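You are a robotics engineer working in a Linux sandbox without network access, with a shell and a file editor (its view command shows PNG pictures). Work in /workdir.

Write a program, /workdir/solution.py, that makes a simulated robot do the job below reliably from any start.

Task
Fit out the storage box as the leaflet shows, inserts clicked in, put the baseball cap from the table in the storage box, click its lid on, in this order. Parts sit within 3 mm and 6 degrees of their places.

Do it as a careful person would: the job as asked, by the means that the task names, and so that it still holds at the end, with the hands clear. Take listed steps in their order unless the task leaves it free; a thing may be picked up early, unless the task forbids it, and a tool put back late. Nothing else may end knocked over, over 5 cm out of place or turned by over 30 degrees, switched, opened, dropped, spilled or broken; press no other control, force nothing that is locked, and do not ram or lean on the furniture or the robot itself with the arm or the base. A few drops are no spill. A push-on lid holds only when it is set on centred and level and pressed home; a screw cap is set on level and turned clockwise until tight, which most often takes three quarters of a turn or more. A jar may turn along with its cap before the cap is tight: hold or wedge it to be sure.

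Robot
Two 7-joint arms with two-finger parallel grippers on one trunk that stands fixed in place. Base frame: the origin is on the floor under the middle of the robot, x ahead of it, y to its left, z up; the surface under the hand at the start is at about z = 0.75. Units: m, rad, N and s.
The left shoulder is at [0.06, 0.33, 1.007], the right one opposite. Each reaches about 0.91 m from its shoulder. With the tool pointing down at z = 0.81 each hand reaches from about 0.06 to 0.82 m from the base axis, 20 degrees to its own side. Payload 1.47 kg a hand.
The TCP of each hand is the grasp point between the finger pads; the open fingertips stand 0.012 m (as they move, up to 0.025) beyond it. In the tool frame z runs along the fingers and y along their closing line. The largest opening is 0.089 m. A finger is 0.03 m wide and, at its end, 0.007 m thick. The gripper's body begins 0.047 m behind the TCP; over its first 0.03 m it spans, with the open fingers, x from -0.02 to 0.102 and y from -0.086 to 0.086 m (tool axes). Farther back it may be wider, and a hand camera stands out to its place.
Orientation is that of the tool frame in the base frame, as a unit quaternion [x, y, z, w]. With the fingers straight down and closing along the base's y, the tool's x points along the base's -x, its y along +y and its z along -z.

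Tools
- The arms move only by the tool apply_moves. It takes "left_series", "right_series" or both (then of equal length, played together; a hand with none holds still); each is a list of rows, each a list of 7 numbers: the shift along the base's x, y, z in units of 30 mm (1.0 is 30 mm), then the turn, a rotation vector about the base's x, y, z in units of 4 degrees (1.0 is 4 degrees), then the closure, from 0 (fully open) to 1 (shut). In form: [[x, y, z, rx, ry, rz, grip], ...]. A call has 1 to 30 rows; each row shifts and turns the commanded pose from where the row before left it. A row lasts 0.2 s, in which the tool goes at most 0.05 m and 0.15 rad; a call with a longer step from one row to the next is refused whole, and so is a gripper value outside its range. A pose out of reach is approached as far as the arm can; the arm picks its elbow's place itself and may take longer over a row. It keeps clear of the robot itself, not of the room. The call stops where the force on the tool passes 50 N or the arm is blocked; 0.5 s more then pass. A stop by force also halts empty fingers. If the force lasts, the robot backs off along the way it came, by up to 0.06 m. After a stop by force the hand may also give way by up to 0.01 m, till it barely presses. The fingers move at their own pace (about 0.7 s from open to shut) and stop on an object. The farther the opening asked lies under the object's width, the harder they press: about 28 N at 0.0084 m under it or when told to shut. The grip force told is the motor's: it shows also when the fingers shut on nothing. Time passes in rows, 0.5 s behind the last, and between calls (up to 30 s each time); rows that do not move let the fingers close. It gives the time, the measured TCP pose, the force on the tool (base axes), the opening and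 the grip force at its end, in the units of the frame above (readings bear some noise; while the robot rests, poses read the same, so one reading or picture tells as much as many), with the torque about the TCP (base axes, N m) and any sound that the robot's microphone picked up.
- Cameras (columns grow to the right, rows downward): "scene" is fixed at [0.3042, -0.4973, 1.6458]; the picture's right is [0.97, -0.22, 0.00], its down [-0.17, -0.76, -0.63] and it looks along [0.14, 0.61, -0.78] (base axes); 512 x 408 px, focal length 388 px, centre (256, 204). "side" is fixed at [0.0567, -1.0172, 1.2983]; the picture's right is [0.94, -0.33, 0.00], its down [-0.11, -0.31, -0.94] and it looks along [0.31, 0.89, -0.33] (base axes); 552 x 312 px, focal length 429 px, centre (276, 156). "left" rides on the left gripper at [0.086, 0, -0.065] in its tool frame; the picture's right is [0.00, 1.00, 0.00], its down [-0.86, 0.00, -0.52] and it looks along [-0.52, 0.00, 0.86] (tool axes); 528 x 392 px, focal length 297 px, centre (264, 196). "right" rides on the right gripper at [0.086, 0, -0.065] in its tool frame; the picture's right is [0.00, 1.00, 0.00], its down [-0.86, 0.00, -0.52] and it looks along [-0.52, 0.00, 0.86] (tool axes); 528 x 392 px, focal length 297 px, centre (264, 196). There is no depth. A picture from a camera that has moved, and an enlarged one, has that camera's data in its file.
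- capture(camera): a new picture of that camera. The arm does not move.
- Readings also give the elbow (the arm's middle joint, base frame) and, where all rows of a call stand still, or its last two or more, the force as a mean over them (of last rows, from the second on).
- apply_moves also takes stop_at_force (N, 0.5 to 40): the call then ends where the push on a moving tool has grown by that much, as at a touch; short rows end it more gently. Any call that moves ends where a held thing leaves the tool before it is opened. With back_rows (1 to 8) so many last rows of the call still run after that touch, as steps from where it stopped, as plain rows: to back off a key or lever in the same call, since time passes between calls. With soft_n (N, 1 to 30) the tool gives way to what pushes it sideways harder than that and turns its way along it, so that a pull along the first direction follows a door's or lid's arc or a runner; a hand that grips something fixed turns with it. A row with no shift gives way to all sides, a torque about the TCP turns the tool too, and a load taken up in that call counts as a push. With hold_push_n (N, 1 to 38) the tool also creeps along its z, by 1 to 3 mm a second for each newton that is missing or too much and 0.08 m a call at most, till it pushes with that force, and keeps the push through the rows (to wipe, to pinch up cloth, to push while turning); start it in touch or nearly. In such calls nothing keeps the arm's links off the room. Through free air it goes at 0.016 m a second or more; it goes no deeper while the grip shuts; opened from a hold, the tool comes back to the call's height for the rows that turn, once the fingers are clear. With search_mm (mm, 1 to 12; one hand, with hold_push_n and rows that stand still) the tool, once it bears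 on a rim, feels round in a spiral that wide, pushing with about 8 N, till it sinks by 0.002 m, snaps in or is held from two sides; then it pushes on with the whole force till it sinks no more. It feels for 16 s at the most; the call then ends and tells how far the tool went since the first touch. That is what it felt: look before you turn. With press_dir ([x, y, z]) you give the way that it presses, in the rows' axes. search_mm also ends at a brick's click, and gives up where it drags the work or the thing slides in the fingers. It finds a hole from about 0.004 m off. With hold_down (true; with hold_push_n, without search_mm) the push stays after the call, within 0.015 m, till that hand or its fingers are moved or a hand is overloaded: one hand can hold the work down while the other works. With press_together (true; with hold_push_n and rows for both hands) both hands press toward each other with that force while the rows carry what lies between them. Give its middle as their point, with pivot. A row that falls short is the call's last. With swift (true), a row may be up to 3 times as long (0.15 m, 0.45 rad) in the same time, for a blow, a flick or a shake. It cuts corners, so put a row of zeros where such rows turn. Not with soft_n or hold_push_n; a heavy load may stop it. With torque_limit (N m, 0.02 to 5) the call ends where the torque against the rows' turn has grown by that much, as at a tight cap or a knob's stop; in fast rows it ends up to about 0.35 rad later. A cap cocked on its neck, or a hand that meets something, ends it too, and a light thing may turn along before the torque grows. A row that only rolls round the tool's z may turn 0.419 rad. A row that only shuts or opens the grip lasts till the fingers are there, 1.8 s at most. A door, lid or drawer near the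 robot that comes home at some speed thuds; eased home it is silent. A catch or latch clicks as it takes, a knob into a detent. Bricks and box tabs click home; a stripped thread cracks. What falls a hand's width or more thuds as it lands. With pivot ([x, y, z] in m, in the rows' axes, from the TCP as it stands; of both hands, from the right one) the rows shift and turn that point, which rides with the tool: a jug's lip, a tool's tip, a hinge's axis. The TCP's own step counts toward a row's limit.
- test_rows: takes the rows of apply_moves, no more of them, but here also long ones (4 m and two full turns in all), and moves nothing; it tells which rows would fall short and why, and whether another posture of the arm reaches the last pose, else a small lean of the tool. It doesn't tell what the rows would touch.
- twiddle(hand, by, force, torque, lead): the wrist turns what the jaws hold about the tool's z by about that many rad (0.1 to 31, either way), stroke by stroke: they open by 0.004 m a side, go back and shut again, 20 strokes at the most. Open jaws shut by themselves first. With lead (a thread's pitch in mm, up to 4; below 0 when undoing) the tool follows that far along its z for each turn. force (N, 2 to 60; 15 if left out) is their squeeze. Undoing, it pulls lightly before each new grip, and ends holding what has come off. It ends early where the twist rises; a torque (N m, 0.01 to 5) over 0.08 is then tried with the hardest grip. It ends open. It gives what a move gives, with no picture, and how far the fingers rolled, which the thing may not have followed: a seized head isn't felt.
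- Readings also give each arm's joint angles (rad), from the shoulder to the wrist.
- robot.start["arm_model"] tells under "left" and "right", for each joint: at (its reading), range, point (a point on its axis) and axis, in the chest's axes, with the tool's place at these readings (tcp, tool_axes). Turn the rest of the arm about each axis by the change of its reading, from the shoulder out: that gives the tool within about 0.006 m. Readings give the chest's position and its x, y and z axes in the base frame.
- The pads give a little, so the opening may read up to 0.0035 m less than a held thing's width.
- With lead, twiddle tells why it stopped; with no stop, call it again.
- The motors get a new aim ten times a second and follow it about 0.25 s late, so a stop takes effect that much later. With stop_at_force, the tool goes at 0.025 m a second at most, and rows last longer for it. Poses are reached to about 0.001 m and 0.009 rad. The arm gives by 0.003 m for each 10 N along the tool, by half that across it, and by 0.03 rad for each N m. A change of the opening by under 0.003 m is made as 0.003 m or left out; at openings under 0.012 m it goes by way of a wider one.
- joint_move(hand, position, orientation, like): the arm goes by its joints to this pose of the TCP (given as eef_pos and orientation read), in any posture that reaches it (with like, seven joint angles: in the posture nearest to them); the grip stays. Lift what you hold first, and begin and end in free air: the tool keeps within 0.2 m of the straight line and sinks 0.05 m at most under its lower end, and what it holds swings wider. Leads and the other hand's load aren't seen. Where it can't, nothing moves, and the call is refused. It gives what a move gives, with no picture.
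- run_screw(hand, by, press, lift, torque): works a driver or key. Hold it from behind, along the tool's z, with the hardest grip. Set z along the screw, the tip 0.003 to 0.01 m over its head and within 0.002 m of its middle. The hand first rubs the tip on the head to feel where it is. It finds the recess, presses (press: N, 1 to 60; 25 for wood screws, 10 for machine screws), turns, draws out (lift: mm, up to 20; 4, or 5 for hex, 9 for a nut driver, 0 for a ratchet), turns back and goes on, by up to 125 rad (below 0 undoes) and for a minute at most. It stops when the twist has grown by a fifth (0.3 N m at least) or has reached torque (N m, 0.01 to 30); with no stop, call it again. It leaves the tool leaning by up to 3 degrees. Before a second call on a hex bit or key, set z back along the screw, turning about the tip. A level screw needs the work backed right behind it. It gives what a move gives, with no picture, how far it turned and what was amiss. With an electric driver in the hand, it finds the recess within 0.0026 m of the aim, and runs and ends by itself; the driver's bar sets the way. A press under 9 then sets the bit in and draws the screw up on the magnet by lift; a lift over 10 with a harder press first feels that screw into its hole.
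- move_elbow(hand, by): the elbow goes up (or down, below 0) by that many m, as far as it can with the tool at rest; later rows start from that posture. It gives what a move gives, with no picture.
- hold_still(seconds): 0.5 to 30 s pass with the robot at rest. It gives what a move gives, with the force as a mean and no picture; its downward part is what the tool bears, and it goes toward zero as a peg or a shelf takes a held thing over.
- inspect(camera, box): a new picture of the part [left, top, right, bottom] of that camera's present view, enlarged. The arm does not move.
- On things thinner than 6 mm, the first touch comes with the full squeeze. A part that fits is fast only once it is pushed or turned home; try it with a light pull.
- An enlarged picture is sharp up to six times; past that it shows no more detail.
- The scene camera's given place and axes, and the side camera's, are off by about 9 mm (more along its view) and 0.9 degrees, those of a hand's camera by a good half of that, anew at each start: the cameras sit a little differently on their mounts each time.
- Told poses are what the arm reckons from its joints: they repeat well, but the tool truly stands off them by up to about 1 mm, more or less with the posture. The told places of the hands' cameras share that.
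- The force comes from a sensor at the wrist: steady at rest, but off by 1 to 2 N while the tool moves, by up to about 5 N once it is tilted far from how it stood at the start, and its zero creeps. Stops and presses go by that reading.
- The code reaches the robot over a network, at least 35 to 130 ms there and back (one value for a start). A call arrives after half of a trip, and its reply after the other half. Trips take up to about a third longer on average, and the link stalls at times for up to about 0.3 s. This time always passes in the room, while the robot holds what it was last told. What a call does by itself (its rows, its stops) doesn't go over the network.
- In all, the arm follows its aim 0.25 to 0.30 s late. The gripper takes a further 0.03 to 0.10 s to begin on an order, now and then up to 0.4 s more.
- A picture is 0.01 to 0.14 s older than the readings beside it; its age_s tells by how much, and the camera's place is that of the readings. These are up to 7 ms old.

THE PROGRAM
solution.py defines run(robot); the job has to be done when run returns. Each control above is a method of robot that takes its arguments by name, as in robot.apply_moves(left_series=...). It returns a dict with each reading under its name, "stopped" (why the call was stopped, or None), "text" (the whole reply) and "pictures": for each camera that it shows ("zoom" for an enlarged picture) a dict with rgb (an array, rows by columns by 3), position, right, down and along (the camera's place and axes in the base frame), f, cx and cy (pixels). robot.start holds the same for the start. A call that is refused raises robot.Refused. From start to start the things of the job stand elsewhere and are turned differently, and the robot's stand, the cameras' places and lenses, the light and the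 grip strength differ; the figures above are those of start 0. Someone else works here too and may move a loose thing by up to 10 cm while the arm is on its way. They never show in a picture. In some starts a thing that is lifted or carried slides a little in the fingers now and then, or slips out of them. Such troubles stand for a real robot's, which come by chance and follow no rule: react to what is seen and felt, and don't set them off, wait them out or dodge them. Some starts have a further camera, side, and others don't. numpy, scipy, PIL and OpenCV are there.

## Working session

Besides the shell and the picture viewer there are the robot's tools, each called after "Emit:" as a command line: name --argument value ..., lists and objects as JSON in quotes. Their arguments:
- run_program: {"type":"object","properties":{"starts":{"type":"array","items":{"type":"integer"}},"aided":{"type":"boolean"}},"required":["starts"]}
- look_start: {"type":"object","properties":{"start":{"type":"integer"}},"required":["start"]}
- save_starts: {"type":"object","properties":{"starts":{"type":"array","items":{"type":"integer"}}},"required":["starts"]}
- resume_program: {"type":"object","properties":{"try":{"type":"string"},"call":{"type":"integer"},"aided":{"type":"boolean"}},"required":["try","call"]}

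Start 0 reads:
time_s: 0.0
left_eef_pos: [0.4334, 0.3133, 1.0451]
left_orientation: [-0.002, 1.0, 0.0, 0.0]
left_ft_force: [0.0, 0.0, 0.0]
left_moment: [0.0, 0.0, 0.0]
left_finger_gap: 0.0888
left_grasp_force: 0.1
left_joint angles: [1.393, -0.805, -0.948, 2.128, -0.625, 1.562, -2.506]
left_elbow: [0.0679, 0.524, 1.2321]
right_eef_pos: [0.3895, -0.0399, 1.0582]
right_orientation: [0.0, 1.0, 0.0, 0.0]
right_ft_force: [0.0, 0.0, 0.0]
right_moment: [0.0, 0.0, 0.0]
right_finger_gap: 0.0888
right_grasp_force: 0.1
right_joint angles: [0.642, -0.136, 0.073, 1.927, 0.01, 1.351, -2.428]
right_elbow: [0.0671, -0.3199, 1.3039]
chest position: [-0.0, -0.0002, 1.007]
chest axes: [[1.0, -0.0002, 0.0], [0.0002, 1.0, 0.0], [0.0, 0.0, 1.0]]
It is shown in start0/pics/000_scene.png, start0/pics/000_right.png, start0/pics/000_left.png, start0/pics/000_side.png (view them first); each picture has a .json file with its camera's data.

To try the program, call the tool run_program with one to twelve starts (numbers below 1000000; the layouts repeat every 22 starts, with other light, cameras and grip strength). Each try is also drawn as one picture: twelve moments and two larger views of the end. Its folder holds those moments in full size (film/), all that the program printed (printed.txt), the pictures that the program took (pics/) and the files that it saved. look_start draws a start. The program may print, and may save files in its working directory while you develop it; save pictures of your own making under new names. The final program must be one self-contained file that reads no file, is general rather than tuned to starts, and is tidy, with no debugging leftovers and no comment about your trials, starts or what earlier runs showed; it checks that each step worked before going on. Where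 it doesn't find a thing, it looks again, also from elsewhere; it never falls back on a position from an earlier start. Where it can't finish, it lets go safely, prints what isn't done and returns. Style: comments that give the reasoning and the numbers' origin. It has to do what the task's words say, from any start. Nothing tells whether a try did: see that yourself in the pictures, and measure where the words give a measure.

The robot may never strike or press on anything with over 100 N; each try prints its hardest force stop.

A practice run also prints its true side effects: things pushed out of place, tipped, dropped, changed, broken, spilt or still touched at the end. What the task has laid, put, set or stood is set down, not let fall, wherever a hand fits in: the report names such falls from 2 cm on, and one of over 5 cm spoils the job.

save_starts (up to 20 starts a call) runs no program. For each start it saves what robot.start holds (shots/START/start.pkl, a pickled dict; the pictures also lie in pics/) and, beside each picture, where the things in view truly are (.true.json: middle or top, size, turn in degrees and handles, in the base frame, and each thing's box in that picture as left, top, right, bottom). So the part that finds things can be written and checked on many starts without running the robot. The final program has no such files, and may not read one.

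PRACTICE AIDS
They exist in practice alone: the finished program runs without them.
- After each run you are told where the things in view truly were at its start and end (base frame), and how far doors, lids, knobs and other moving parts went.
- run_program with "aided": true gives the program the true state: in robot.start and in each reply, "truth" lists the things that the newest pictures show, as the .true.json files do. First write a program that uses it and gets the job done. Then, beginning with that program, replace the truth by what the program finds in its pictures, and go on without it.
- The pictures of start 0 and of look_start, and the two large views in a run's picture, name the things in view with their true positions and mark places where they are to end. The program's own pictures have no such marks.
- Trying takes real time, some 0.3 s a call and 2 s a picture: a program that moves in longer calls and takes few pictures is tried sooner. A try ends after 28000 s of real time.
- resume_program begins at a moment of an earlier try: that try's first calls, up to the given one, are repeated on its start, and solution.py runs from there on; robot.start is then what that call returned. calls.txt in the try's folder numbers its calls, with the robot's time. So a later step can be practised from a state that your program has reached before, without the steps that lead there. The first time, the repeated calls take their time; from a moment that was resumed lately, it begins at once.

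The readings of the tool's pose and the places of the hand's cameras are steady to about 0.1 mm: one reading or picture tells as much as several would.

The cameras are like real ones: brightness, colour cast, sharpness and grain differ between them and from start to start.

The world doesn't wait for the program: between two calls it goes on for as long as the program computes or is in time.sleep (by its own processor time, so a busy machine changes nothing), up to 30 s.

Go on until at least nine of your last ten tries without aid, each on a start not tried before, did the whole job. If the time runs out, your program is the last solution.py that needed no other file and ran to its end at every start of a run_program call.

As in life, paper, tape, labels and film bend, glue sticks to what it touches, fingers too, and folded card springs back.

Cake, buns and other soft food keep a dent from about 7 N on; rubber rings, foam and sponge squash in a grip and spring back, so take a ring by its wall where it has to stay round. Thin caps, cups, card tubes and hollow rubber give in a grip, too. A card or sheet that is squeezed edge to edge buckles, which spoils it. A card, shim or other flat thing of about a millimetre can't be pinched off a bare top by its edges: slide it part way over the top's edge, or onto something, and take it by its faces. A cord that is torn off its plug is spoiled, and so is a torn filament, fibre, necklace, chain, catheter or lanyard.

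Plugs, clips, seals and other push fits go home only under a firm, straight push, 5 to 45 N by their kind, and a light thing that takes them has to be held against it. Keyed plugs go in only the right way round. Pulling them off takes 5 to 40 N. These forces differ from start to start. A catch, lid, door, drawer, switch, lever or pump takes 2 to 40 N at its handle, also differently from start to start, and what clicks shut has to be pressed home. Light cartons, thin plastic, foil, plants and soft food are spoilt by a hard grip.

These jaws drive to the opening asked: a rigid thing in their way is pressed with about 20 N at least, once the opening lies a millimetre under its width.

```bash
cd /workdir; ls -laR . | head -60; nproc; free -g; python3 -c "import numpy, scipy, cv2, PIL; print(numpy.__version__, scipy.__version__, cv2.__version__, PIL.__version__)"; python3 --version
```

```text
.:
total 16
drwxr-xr-x  4 agent agent 4096 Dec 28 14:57 .
drwxr-xr-x 22 root  root  4096 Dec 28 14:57 ..
drwxr-xr-x  2 agent agent 4096 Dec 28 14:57 pics
drwxr-xr-x  3 agent agent 4096 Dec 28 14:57 start0

./pics:
total 8
drwxr-xr-x 2 agent agent 4096 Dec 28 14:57 .
drwxr-xr-x 4 agent agent 4096 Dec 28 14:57 ..

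./start0:
total 12
drwxr-xr-x 3 agent agent 4096 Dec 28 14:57 .
drwxr-xr-x 4 agent agent 4096 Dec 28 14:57 ..
drwxr-xr-x 2 agent agent 4096 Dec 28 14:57 pics

./start0/pics:
total 1132
drwxr-xr-x 2 agent agent   4096 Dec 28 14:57 .
drwxr-xr-x 3 agent agent   4096 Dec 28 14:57 ..
-rw-r--r-- 1 agent agent    195 Jan  1  1970 000_left.json
-rw-r--r-- 1 agent agent 300677 Jan  1  1970 000_left.png
-rw-r--r-- 1 agent agent    195 Jan  1  1970 000_right.json
-rw-r--r-- 1 agent agent 282478 Jan  1  1970 000_right.png
-rw-r--r-- 1 agent agent    198 Jan  1  1970 000_scene.json
-rw-r--r-- 1 agent agent 306802 Jan  1  1970 000_scene.png
-rw-r--r-- 1 agent agent    199 Jan  1  1970 000_side.json
-rw-r--r-- 1 agent agent 238702 Jan  1  1970 000_side.png
2
               total        used        free      shared  buff/cache   available
Mem:               3           0           3           0           0           3
Swap:              0           0           0
2.3.5 1.16.1 4.12.0 12.3.0
Python 3.13.15
```

View /workdir/start0/pics/000_scene.png

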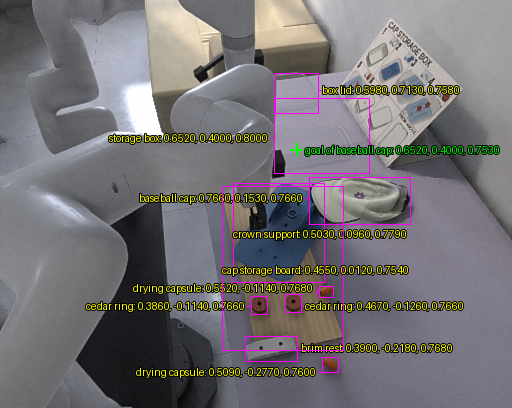

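View /workdir/start0/pics/000_right.png

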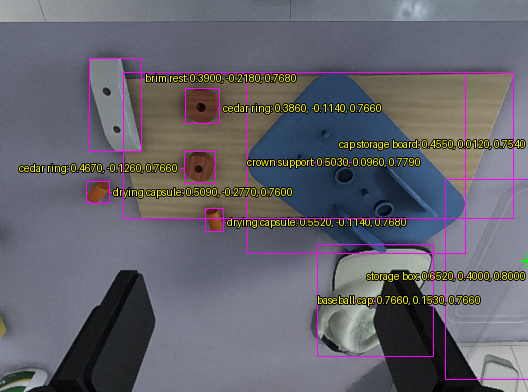

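View /workdir/start0/pics/000_left.png

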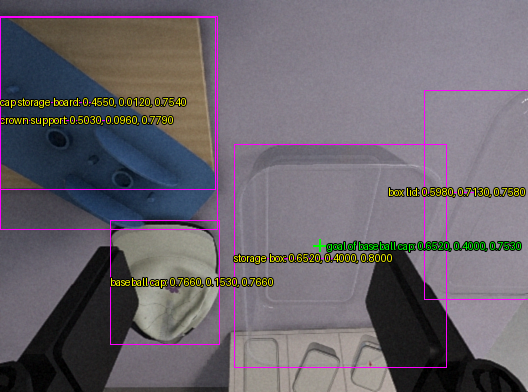

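View /workdir/start0/pics/000_side.png

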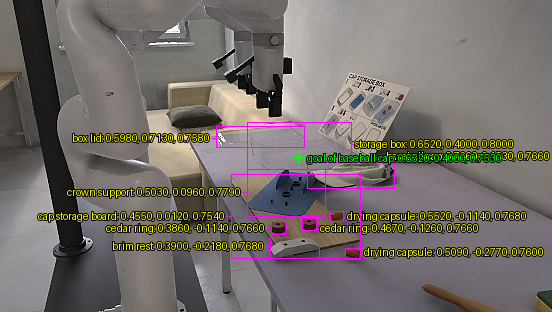

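Emit:
save_starts --starts '[0,1,2,3,4,5,6,7,8,9,10,11,12,13,14,15,16,17,18,19]'

```text
shots/0: start.pkl, pics/000_scene.true.json, pics/000_right.true.json, pics/000_left.true.json, pics/000_side.true.json
shots/1: start.pkl, pics/000_scene.true.json, pics/000_right.true.json, pics/000_left.true.json, pics/000_side.true.json
shots/2: start.pkl, pics/000_scene.true.json, pics/000_right.true.json, pics/000_left.true.json, pics/000_side.true.json
shots/3: start.pkl, pics/000_scene.true.json, pics/000_right.true.json, pics/000_left.true.json, pics/000_side.true.json
shots/4: start.pkl, pics/000_scene.true.json, pics/000_right.true.json, pics/000_left.true.json, pics/000_side.true.json
shots/5: start.pkl, pics/000_scene.true.json, pics/000_right.true.json, pics/000_left.true.json, pics/000_side.true.json
shots/6: start.pkl, pics/000_scene.true.json, pics/000_right.true.json, pics/000_left.true.json, pics/000_side.true.json
shots/7: start.pkl, pics/000_scene.true.json, pics/000_right.true.json, pics/000_left.true.json, pics/000_side.true.json
shots/8: start.pkl, pics/000_scene.true.json, pics/000_right.true.json, pics/000_left.true.json, pics/000_side.true.json
shots/9: start.pkl, pics/000_scene.true.json, pics/000_right.true.json, pics/000_left.true.json, pics/000_side.true.json
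shots/10: start.pkl, pics/000_scene.true.json, pics/000_right.true.json, pics/000_left.true.json, pics/000_side.true.json
shots/11: start.pkl, pics/000_scene.true.json, pics/000_right.true.json, pics/000_left.true.json, pics/000_side.true.json
shots/12: start.pkl, pics/000_scene.true.json, pics/000_right.true.json, pics/000_left.true.json, pics/000_side.true.json
shots/13: start.pkl, pics/000_scene.true.json, pics/000_right.true.json, pics/000_left.true.json, pics/000_side.true.json
shots/14: start.pkl, pics/000_scene.true.json, pics/000_right.true.json, pics/000_left.true.json, pics/000_side.true.json
shots/15: start.pkl, pics/000_scene.true.json, pics/000_right.true.json, pics/000_left.true.json, pics/000_side.true.json
shots/16: start.pkl, pics/000_scene.true.json, pics/000_right.true.json, pics/000_left.true.json, pics/000_side.true.json
shots/17: start.pkl, pics/000_scene.true.json, pics/000_right.true.json, pics/000_left.true.json, pics/000_side.true.json
shots/18: start.pkl, pics/000_scene.true.json, pics/000_right.true.json, pics/000_left.true.json, pics/000_side.true.json
shots/19: start.pkl, pics/000_scene.true.json, pics/000_right.true.json, pics/000_left.true.json, pics/000_side.true.json
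```

```bash
cd /workdir; cat start0/pics/*.json; ls -R shots | head -30; cat shots/0/pics/*scene.true.json
```

```text
{"position": [0.3478, 0.3138, 1.1104], "right": [-0.0031, 1.0, -0.0006], "down": [0.8569, 0.003, 0.5155], "along": [0.5155, 0.0011, -0.8569], "f": 296.6, "cx": 264.0, "cy": 196.0, "age_s": 0.087}{"position": [0.303, -0.0405, 1.123], "right": [0.0002, 1.0, -0.0016], "down": [0.8569, 0.0007, 0.5156], "along": [0.5156, -0.0015, -0.8569], "f": 296.6, "cx": 264.0, "cy": 196.0, "age_s": 0.074}{"position": [0.3042, -0.4973, 1.6458], "right": [0.9747, -0.2234, 0.0], "down": [-0.174, -0.7589, -0.6276], "along": [0.1402, 0.6117, -0.7786], "f": 387.5, "cx": 256.0, "cy": 204.0, "age_s": 0.099}{"position": [0.0567, -1.0172, 1.2983], "right": [0.9427, -0.3337, 0.0], "down": [-0.1104, -0.3118, -0.9437], "along": [0.3149, 0.8896, -0.3308], "f": 428.6, "cx": 276.0, "cy": 156.0, "age_s": 0.067}shots:
0
1
10
11
12
13
14
15
16
17
18
19
2
3
4
5
6
7
8
9

shots/0:
pics
start.pkl

shots/0/pics:
000_left.json
000_left.png
000_left.true.json
{"time_s": 0.0, "things": [{"name": "storage box", "centre": [0.652, 0.4, 0.8], "size": [0.224, 0.358, 0.1], "yaw": -90.0, "tilt": 0, "foot_top_z": [0.75, 0.85], "box": [274, 98, 369, 173]}, {"name": "crown support", "centre": [0.503, 0.096, 0.779], "size": [0.176, 0.308, 0.042], "yaw": -41.0, "tilt": 0, "foot_top_z": [0.758, 0.8], "box": [233, 183, 324, 282]}, {"name": "brim rest", "centre": [0.39, -0.218, 0.768], "size": [0.11, 0.032, 0.02], "yaw": 0.0, "tilt": 0, "foot_top_z": [0.758, 0.778], "box": [245, 336, 297, 361]}, {"name": "cedar ring", "centre": [0.386, -0.114, 0.766], "size": [0.038, 0.036, 0.016], "yaw": -89.0, "tilt": 0, "foot_top_z": [0.758, 0.774], "box": [251, 296, 267, 314]}, {"name": "drying capsule", "centre": [0.552, -0.114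, 0.768], "size": [0.02, 0.02, 0.03], "yaw": 98.0, "tilt": 90, "foot_top_z": [0.756, 0.779], "box": [319, 286, 333, 297]}, {"name": "cedar ring", "centre": [0.467, -0.126, 0.766], "size": [0.038, 0.036, 0.016], "yaw": -17.0, "tilt": 0, "foot_top_z": [0.758, 0.774], "box": [285, 294, 301, 312]}, {"name": "drying capsule", "centre": [0.509, -0.277, 0.76], "size": [0.02, 0.02, 0.03], "yaw": 45.0, "tilt": 90, "foot_top_z": [0.749, 0.772], "box": [322, 357, 338, 372]}, {"name": "baseball cap", "centre": [0.766, 0.153, 0.766], "corners": [[0.879, 0.173, 0.761], [0.63, 0.236, 0.754], [0.614, 0.106, 0.764], [0.853, 0.08, 0.771]], "top_z": 0.789, "own_corners": [[0.63, 0.236, 0.754], [0.63, 0.09, 0.758], [0.843, 0.073, 0.77], [0.841, 0.204, 0.754]], "lies_open": 0.72, "box": [309, 177, 410, 224]}, {"name": "storage box", "top": [0.652, 0.4, 0.753], "size": [0.176, 0.3], "yaw": -90.0}, {"name": "box lid", "centre": [0.598, 0.713, 0.758], "size": [0.233, 0.367, 0.015], "yaw": -92.0, "tilt": 0, "foot_top_z": [0.75, 0.765], "box": [275, 73, 318, 113]}, {"name": "cap storage board", "centre": [0.455, 0.012, 0.754], "size": [0.48, 0.2, 0.008], "yaw": -89.0, "tilt": 0, "foot_top_z": [0.75, 0.758], "box": [222, 186, 343, 350]}]}
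```

```bash
cd /workdir; mkdir -p v; cat > mont.py <<'E'
import sys
from PIL import Image, ImageDraw
def mont(files, out, cols=3, scale=1.0, labels=None):
    ims=[Image.open(f).convert('RGB') if isinstance(f,str) else Image.fromarray(f) for f in files]
    ims=[i.resize((int(i.width*scale),int(i.height*scale)),Image.LANCZOS) for i in ims]
    w=max(i.width for i in ims);h=max(i.height for i in ims)
    rows=(len(ims)+cols-1)//cols
    M=Image.new('RGB',(w*cols,h*rows))
    d=ImageDraw.Draw(M)
    for k,i in enumerate(ims):
        M.paste(i,((k%cols)*w,(k//cols)*h))
        l=labels[k] if labels else (files[k][-28:] if isinstance(files[k],str) else str(k))
        d.text(((k%cols)*w+3,(k//cols)*h+3),l,fill=(255,255,0))
    M.save(out)
if __name__=='__main__':
    mont(sys.argv[4:],sys.argv[1],int(sys.argv[2]),float(sys.argv[3]))
E
python3 mont.py v/a.png 4 0.95 $(for i in 0 1 2 3 4 5 6 7 8 9 10 11; do echo shots/$i/pics/000_scene.png; done)
python3 - <<'E'
import pickle
s=pickle.load(open('shots/0/start.pkl','rb'))
for k,v in s.items():
    if k=='pictures':
        for c,p in v.items(): print(c,{a:(b if a!='rgb' else b.shape) for a,b in p.items()})
    else: print(k,v)
E
```

```text
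stopped None
text time_s: 0.0
left_eef_pos: [0.4334, 0.3133, 1.0451]
left_orientation: [-0.002, 1.0, 0.0, 0.0]
left_ft_force: [0.0, 0.0, 0.0]
left_moment: [0.0, 0.0, 0.0]
left_finger_gap: 0.0888
left_grasp_force: 0.1
left_joint angles: [1.393, -0.805, -0.948, 2.128, -0.625, 1.562, -2.506]
left_elbow: [0.0679, 0.524, 1.2321]
right_eef_pos: [0.3895, -0.0399, 1.0582]
right_orientation: [0.0, 1.0, 0.0, 0.0]
right_ft_force: [0.0, 0.0, 0.0]
right_moment: [0.0, 0.0, 0.0]
right_finger_gap: 0.0888
right_grasp_force: 0.1
right_joint angles: [0.642, -0.136, 0.073, 1.927, 0.01, 1.351, -2.428]
right_elbow: [0.0671, -0.3199, 1.3039]
chest position: [-0.0, -0.0002, 1.007]
chest axes: [[1.0, -0.0002, 0.0], [0.0002, 1.0, 0.0], [0.0, 0.0, 1.0]]
time_s 0.0
left_eef_pos [0.4334, 0.3133, 1.0451]
left_orientation [-0.002, 1.0, 0.0, 0.0]
left_ft_force [0.0, 0.0, 0.0]
left_moment [0.0, 0.0, 0.0]
left_finger_gap 0.0888
left_grasp_force 0.1
left_joint angles [1.393, -0.805, -0.948, 2.128, -0.625, 1.562, -2.506]
left_elbow [0.0679, 0.524, 1.2321]
right_eef_pos [0.3895, -0.0399, 1.0582]
right_orientation [0.0, 1.0, 0.0, 0.0]
right_ft_force [0.0, 0.0, 0.0]
right_moment [0.0, 0.0, 0.0]
right_finger_gap 0.0888
right_grasp_force 0.1
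right_joint angles [0.642, -0.136, 0.073, 1.927, 0.01, 1.351, -2.428]
right_elbow [0.0671, -0.3199, 1.3039]
chest position [-0.0, -0.0002, 1.007]
chest axes [[1.0, -0.0002, 0.0], [0.0002, 1.0, 0.0], [0.0, 0.0, 1.0]]
scene {'position': array([ 0.3042, -0.4973,  1.6458]), 'right': array([ 0.9747, -0.2234,  0.    ]), 'down': array([-0.174 , -0.7589, -0.6276]), 'along': array([ 0.1402,  0.6117, -0.7786]), 'f': 387.5, 'cx': 256.0, 'cy': 204.0, 'age_s': 0.099, 'rgb': (408, 512, 3)}
right {'position': array([ 0.303 , -0.0405,  1.123 ]), 'right': array([ 2.0e-04,  1.0e+00, -1.6e-03]), 'down': array([8.569e-01, 7.000e-04, 5.156e-01]), 'along': array([ 0.5156, -0.0015, -0.8569]), 'f': 296.6, 'cx': 264.0, 'cy': 196.0, 'age_s': 0.074, 'rgb': (392, 528, 3)}
left {'position': array([0.3478, 0.3138, 1.1104]), 'right': array([-3.1e-03,  1.0e+00, -6.0e-04]), 'down': array([0.8569, 0.003 , 0.5155]), 'along': array([ 0.5155,  0.0011, -0.8569]), 'f': 296.6, 'cx': 264.0, 'cy': 196.0, 'age_s': 0.087, 'rgb': (392, 528, 3)}
side {'position': array([ 0.0567, -1.0172,  1.2983]), 'right': array([ 0.9427, -0.3337,  0.    ]), 'down': array([-0.1104, -0.3118, -0.9437]), 'along': array([ 0.3149,  0.8896, -0.3308]), 'f': 428.6, 'cx': 276.0, 'cy': 156.0, 'age_s': 0.067, 'rgb': (312, 552, 3)}
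arm_model {'left': {'at': [1.39295, -0.8046, -0.94736, 2.12738, -0.625, 1.56259, -2.50612], 'range': [[-3.05433, 3.05433], [-2.02458, 2.05949], [-3.05433, 3.05433], [-0.05236, 3.15905], [-3.05433, 3.05433], [-1.65806, 3.10669], [-3.05433, 3.05433]], 'point': [[0.06, 0.33, 0.0], [0.06, 0.33, 0.0], [0.0227, 0.5378, 0.2031], [0.0684, 0.5244, 0.2252], [0.3719, 0.3583, 0.285], [0.3719, 0.3583, 0.285], [0.4331, 0.3134, 0.1879]], 'axis': [[0.0, 0.0, -1.0], [0.9842, 0.1769, 0.0], [0.1274, -0.7093, -0.6933], [0.475, 0.6573, -0.5851], [-0.8066, 0.591, 0.0091], [0.591, 0.8067, -0.0001], [0.0007, -0.0004, 1.0]], 'slides': [False, False, False, False, False, False, False], 'tcp': [0.433, 0.3134, 0.0381], 'tool_axes': [[-1.0, -0.0031, 0.0007], [-0.0031, 1.0, 0.0004], [-0.0007, 0.0004, -1.0]]}, 'right': {'at': [0.64176, -0.13701, 0.074, 1.92754, 0.01012, 1.35141, -2.42863], 'range': [[-3.05433, 3.05433], [-2.02458, 2.05949], [-3.05433, 3.05433], [-0.05236, 3.15905], [-3.05433, 3.05433], [-1.65806, 3.10669], [-3.05433, 3.05433]], 'point': [[0.06, -0.33, 0.0], [0.06, -0.33, 0.0], [0.028, -0.3539, 0.2903], [0.0672, -0.3198, 0.2974], [0.3323, -0.0896, 0.2982], [0.3323, -0.0896, 0.2982], [0.3898, -0.0399, 0.2011]], 'axis': [[0.0, 0.0, 1.0], [-0.5985, 0.8011, 0.0], [-0.1094, -0.0817, 0.9906], [-0.6556, 0.7551, -0.0101], [0.7383, 0.6381, -0.2184], [-0.6539, 0.7566, -0.0002], [-0.0005, -0.0007, -1.0]], 'slides': [False, False, False, False, False, False, False], 'tcp': [0.3897, -0.04, 0.0513], 'tool_axes': [[-1.0, 0.0002, 0.0005], [0.0002, 1.0, -0.0007], [-0.0005, -0.0007, -1.0]]}}
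```

View /workdir/v/a.png

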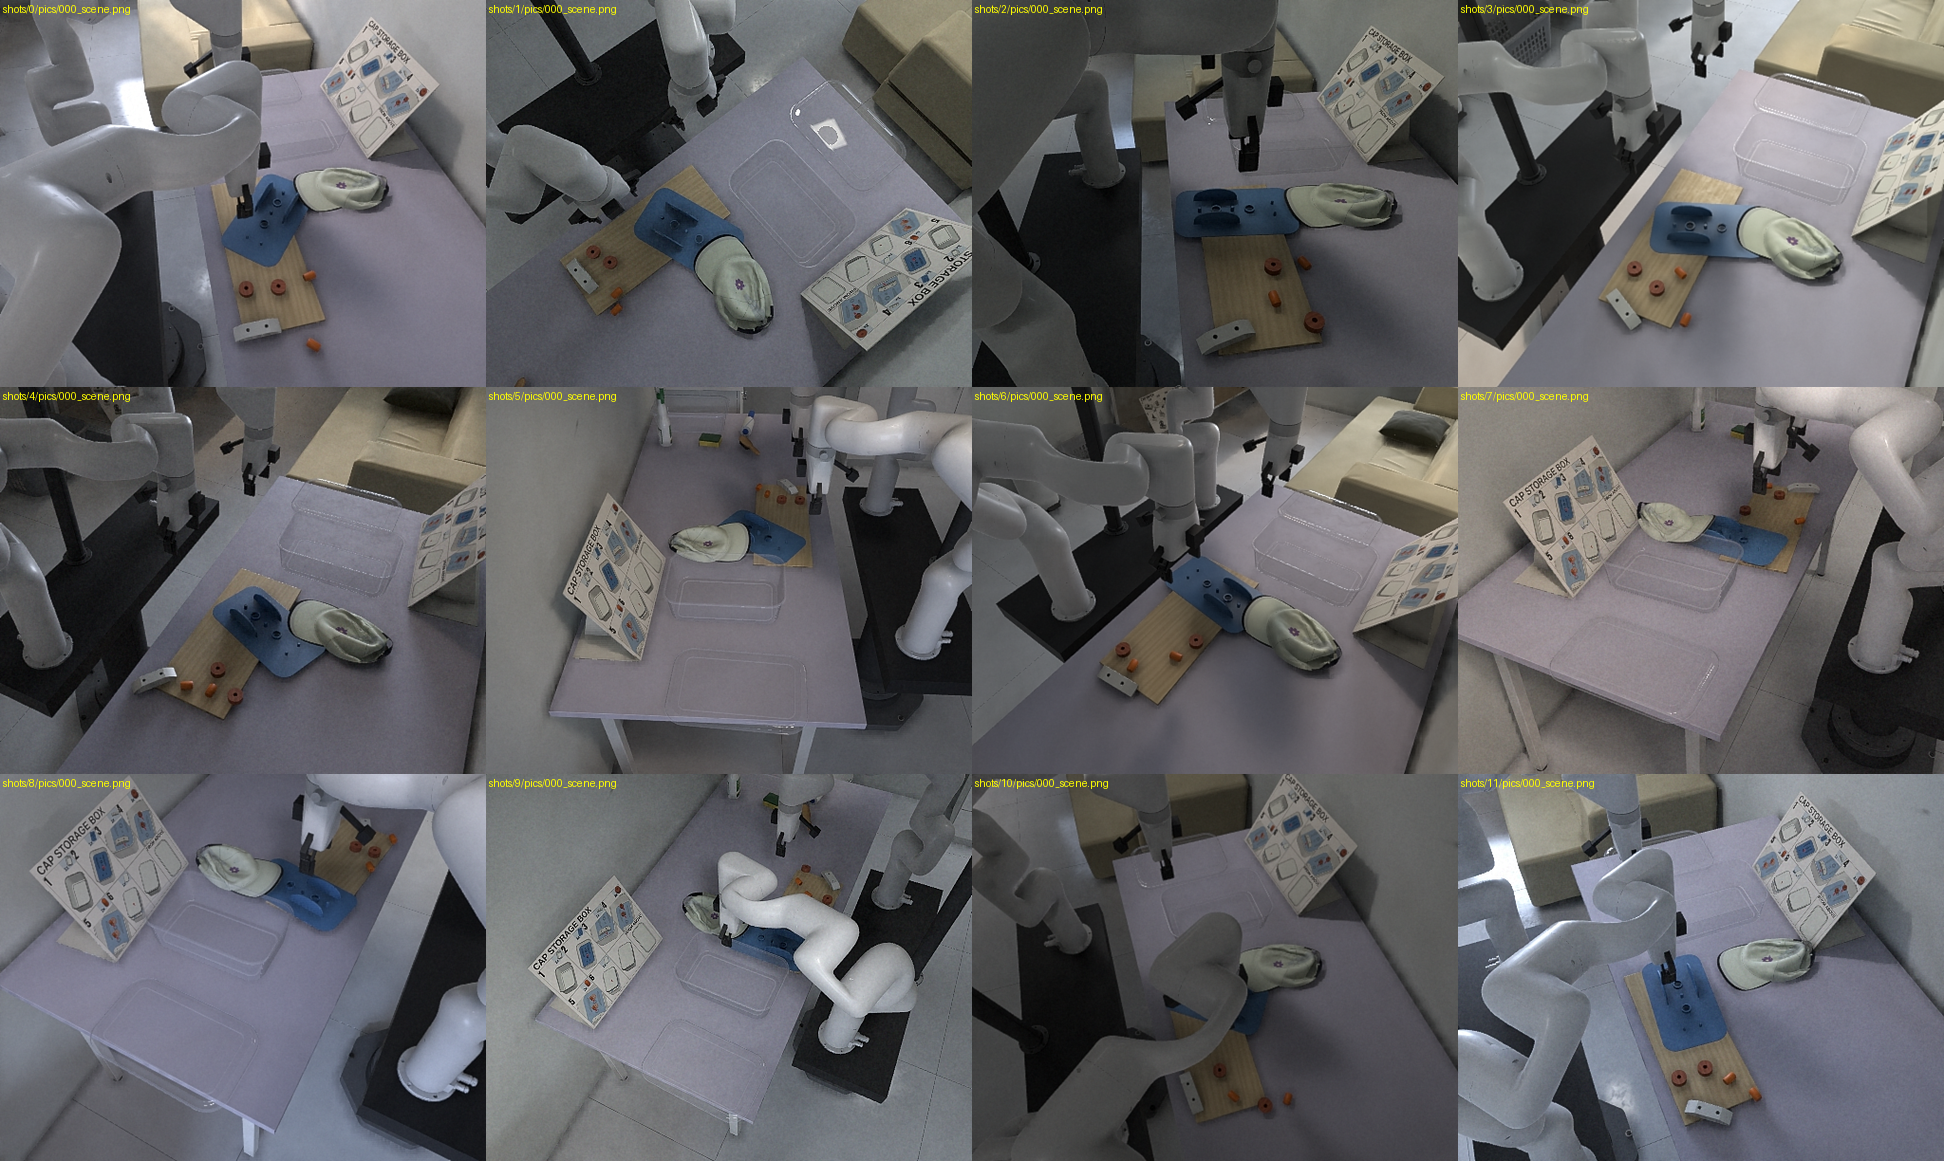

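Emit:
save_starts --starts '[20,21,22,23,24,25,26,27,28,29,30,31,32,33,34,35,36,37,38,39]'

```text
shots/20: start.pkl, pics/000_scene.true.json, pics/000_right.true.json, pics/000_left.true.json, pics/000_side.true.json
shots/21: start.pkl, pics/000_scene.true.json, pics/000_right.true.json, pics/000_left.true.json, pics/000_side.true.json
shots/22: start.pkl, pics/000_scene.true.json, pics/000_right.true.json, pics/000_left.true.json, pics/000_side.true.json
shots/23: start.pkl, pics/000_scene.true.json, pics/000_right.true.json, pics/000_left.true.json, pics/000_side.true.json
shots/24: start.pkl, pics/000_scene.true.json, pics/000_right.true.json, pics/000_left.true.json, pics/000_side.true.json
shots/25: start.pkl, pics/000_scene.true.json, pics/000_right.true.json, pics/000_left.true.json, pics/000_side.true.json
shots/26: start.pkl, pics/000_scene.true.json, pics/000_right.true.json, pics/000_left.true.json, pics/000_side.true.json
shots/27: start.pkl, pics/000_scene.true.json, pics/000_right.true.json, pics/000_left.true.json, pics/000_side.true.json
shots/28: start.pkl, pics/000_scene.true.json, pics/000_right.true.json, pics/000_left.true.json, pics/000_side.true.json
shots/29: start.pkl, pics/000_scene.true.json, pics/000_right.true.json, pics/000_left.true.json, pics/000_side.true.json
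shots/30: start.pkl, pics/000_scene.true.json, pics/000_right.true.json, pics/000_left.true.json, pics/000_side.true.json
shots/31: start.pkl, pics/000_scene.true.json, pics/000_right.true.json, pics/000_left.true.json, pics/000_side.true.json
shots/32: start.pkl, pics/000_scene.true.json, pics/000_right.true.json, pics/000_left.true.json, pics/000_side.true.json
shots/33: start.pkl, pics/000_scene.true.json, pics/000_right.true.json, pics/000_left.true.json, pics/000_side.true.json
shots/34: start.pkl, pics/000_scene.true.json, pics/000_right.true.json, pics/000_left.true.json, pics/000_side.true.json
shots/35: start.pkl, pics/000_scene.true.json, pics/000_right.true.json, pics/000_left.true.json, pics/000_side.true.json
shots/36: start.pkl, pics/000_scene.true.json, pics/000_right.true.json, pics/000_left.true.json, pics/000_side.true.json
shots/37: start.pkl, pics/000_scene.true.json, pics/000_right.true.json, pics/000_left.true.json, pics/000_side.true.json
shots/38: start.pkl, pics/000_scene.true.json, pics/000_right.true.json, pics/000_left.true.json, pics/000_side.true.json
shots/39: start.pkl, pics/000_scene.true.json, pics/000_right.true.json, pics/000_left.true.json, pics/000_side.true.json
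```

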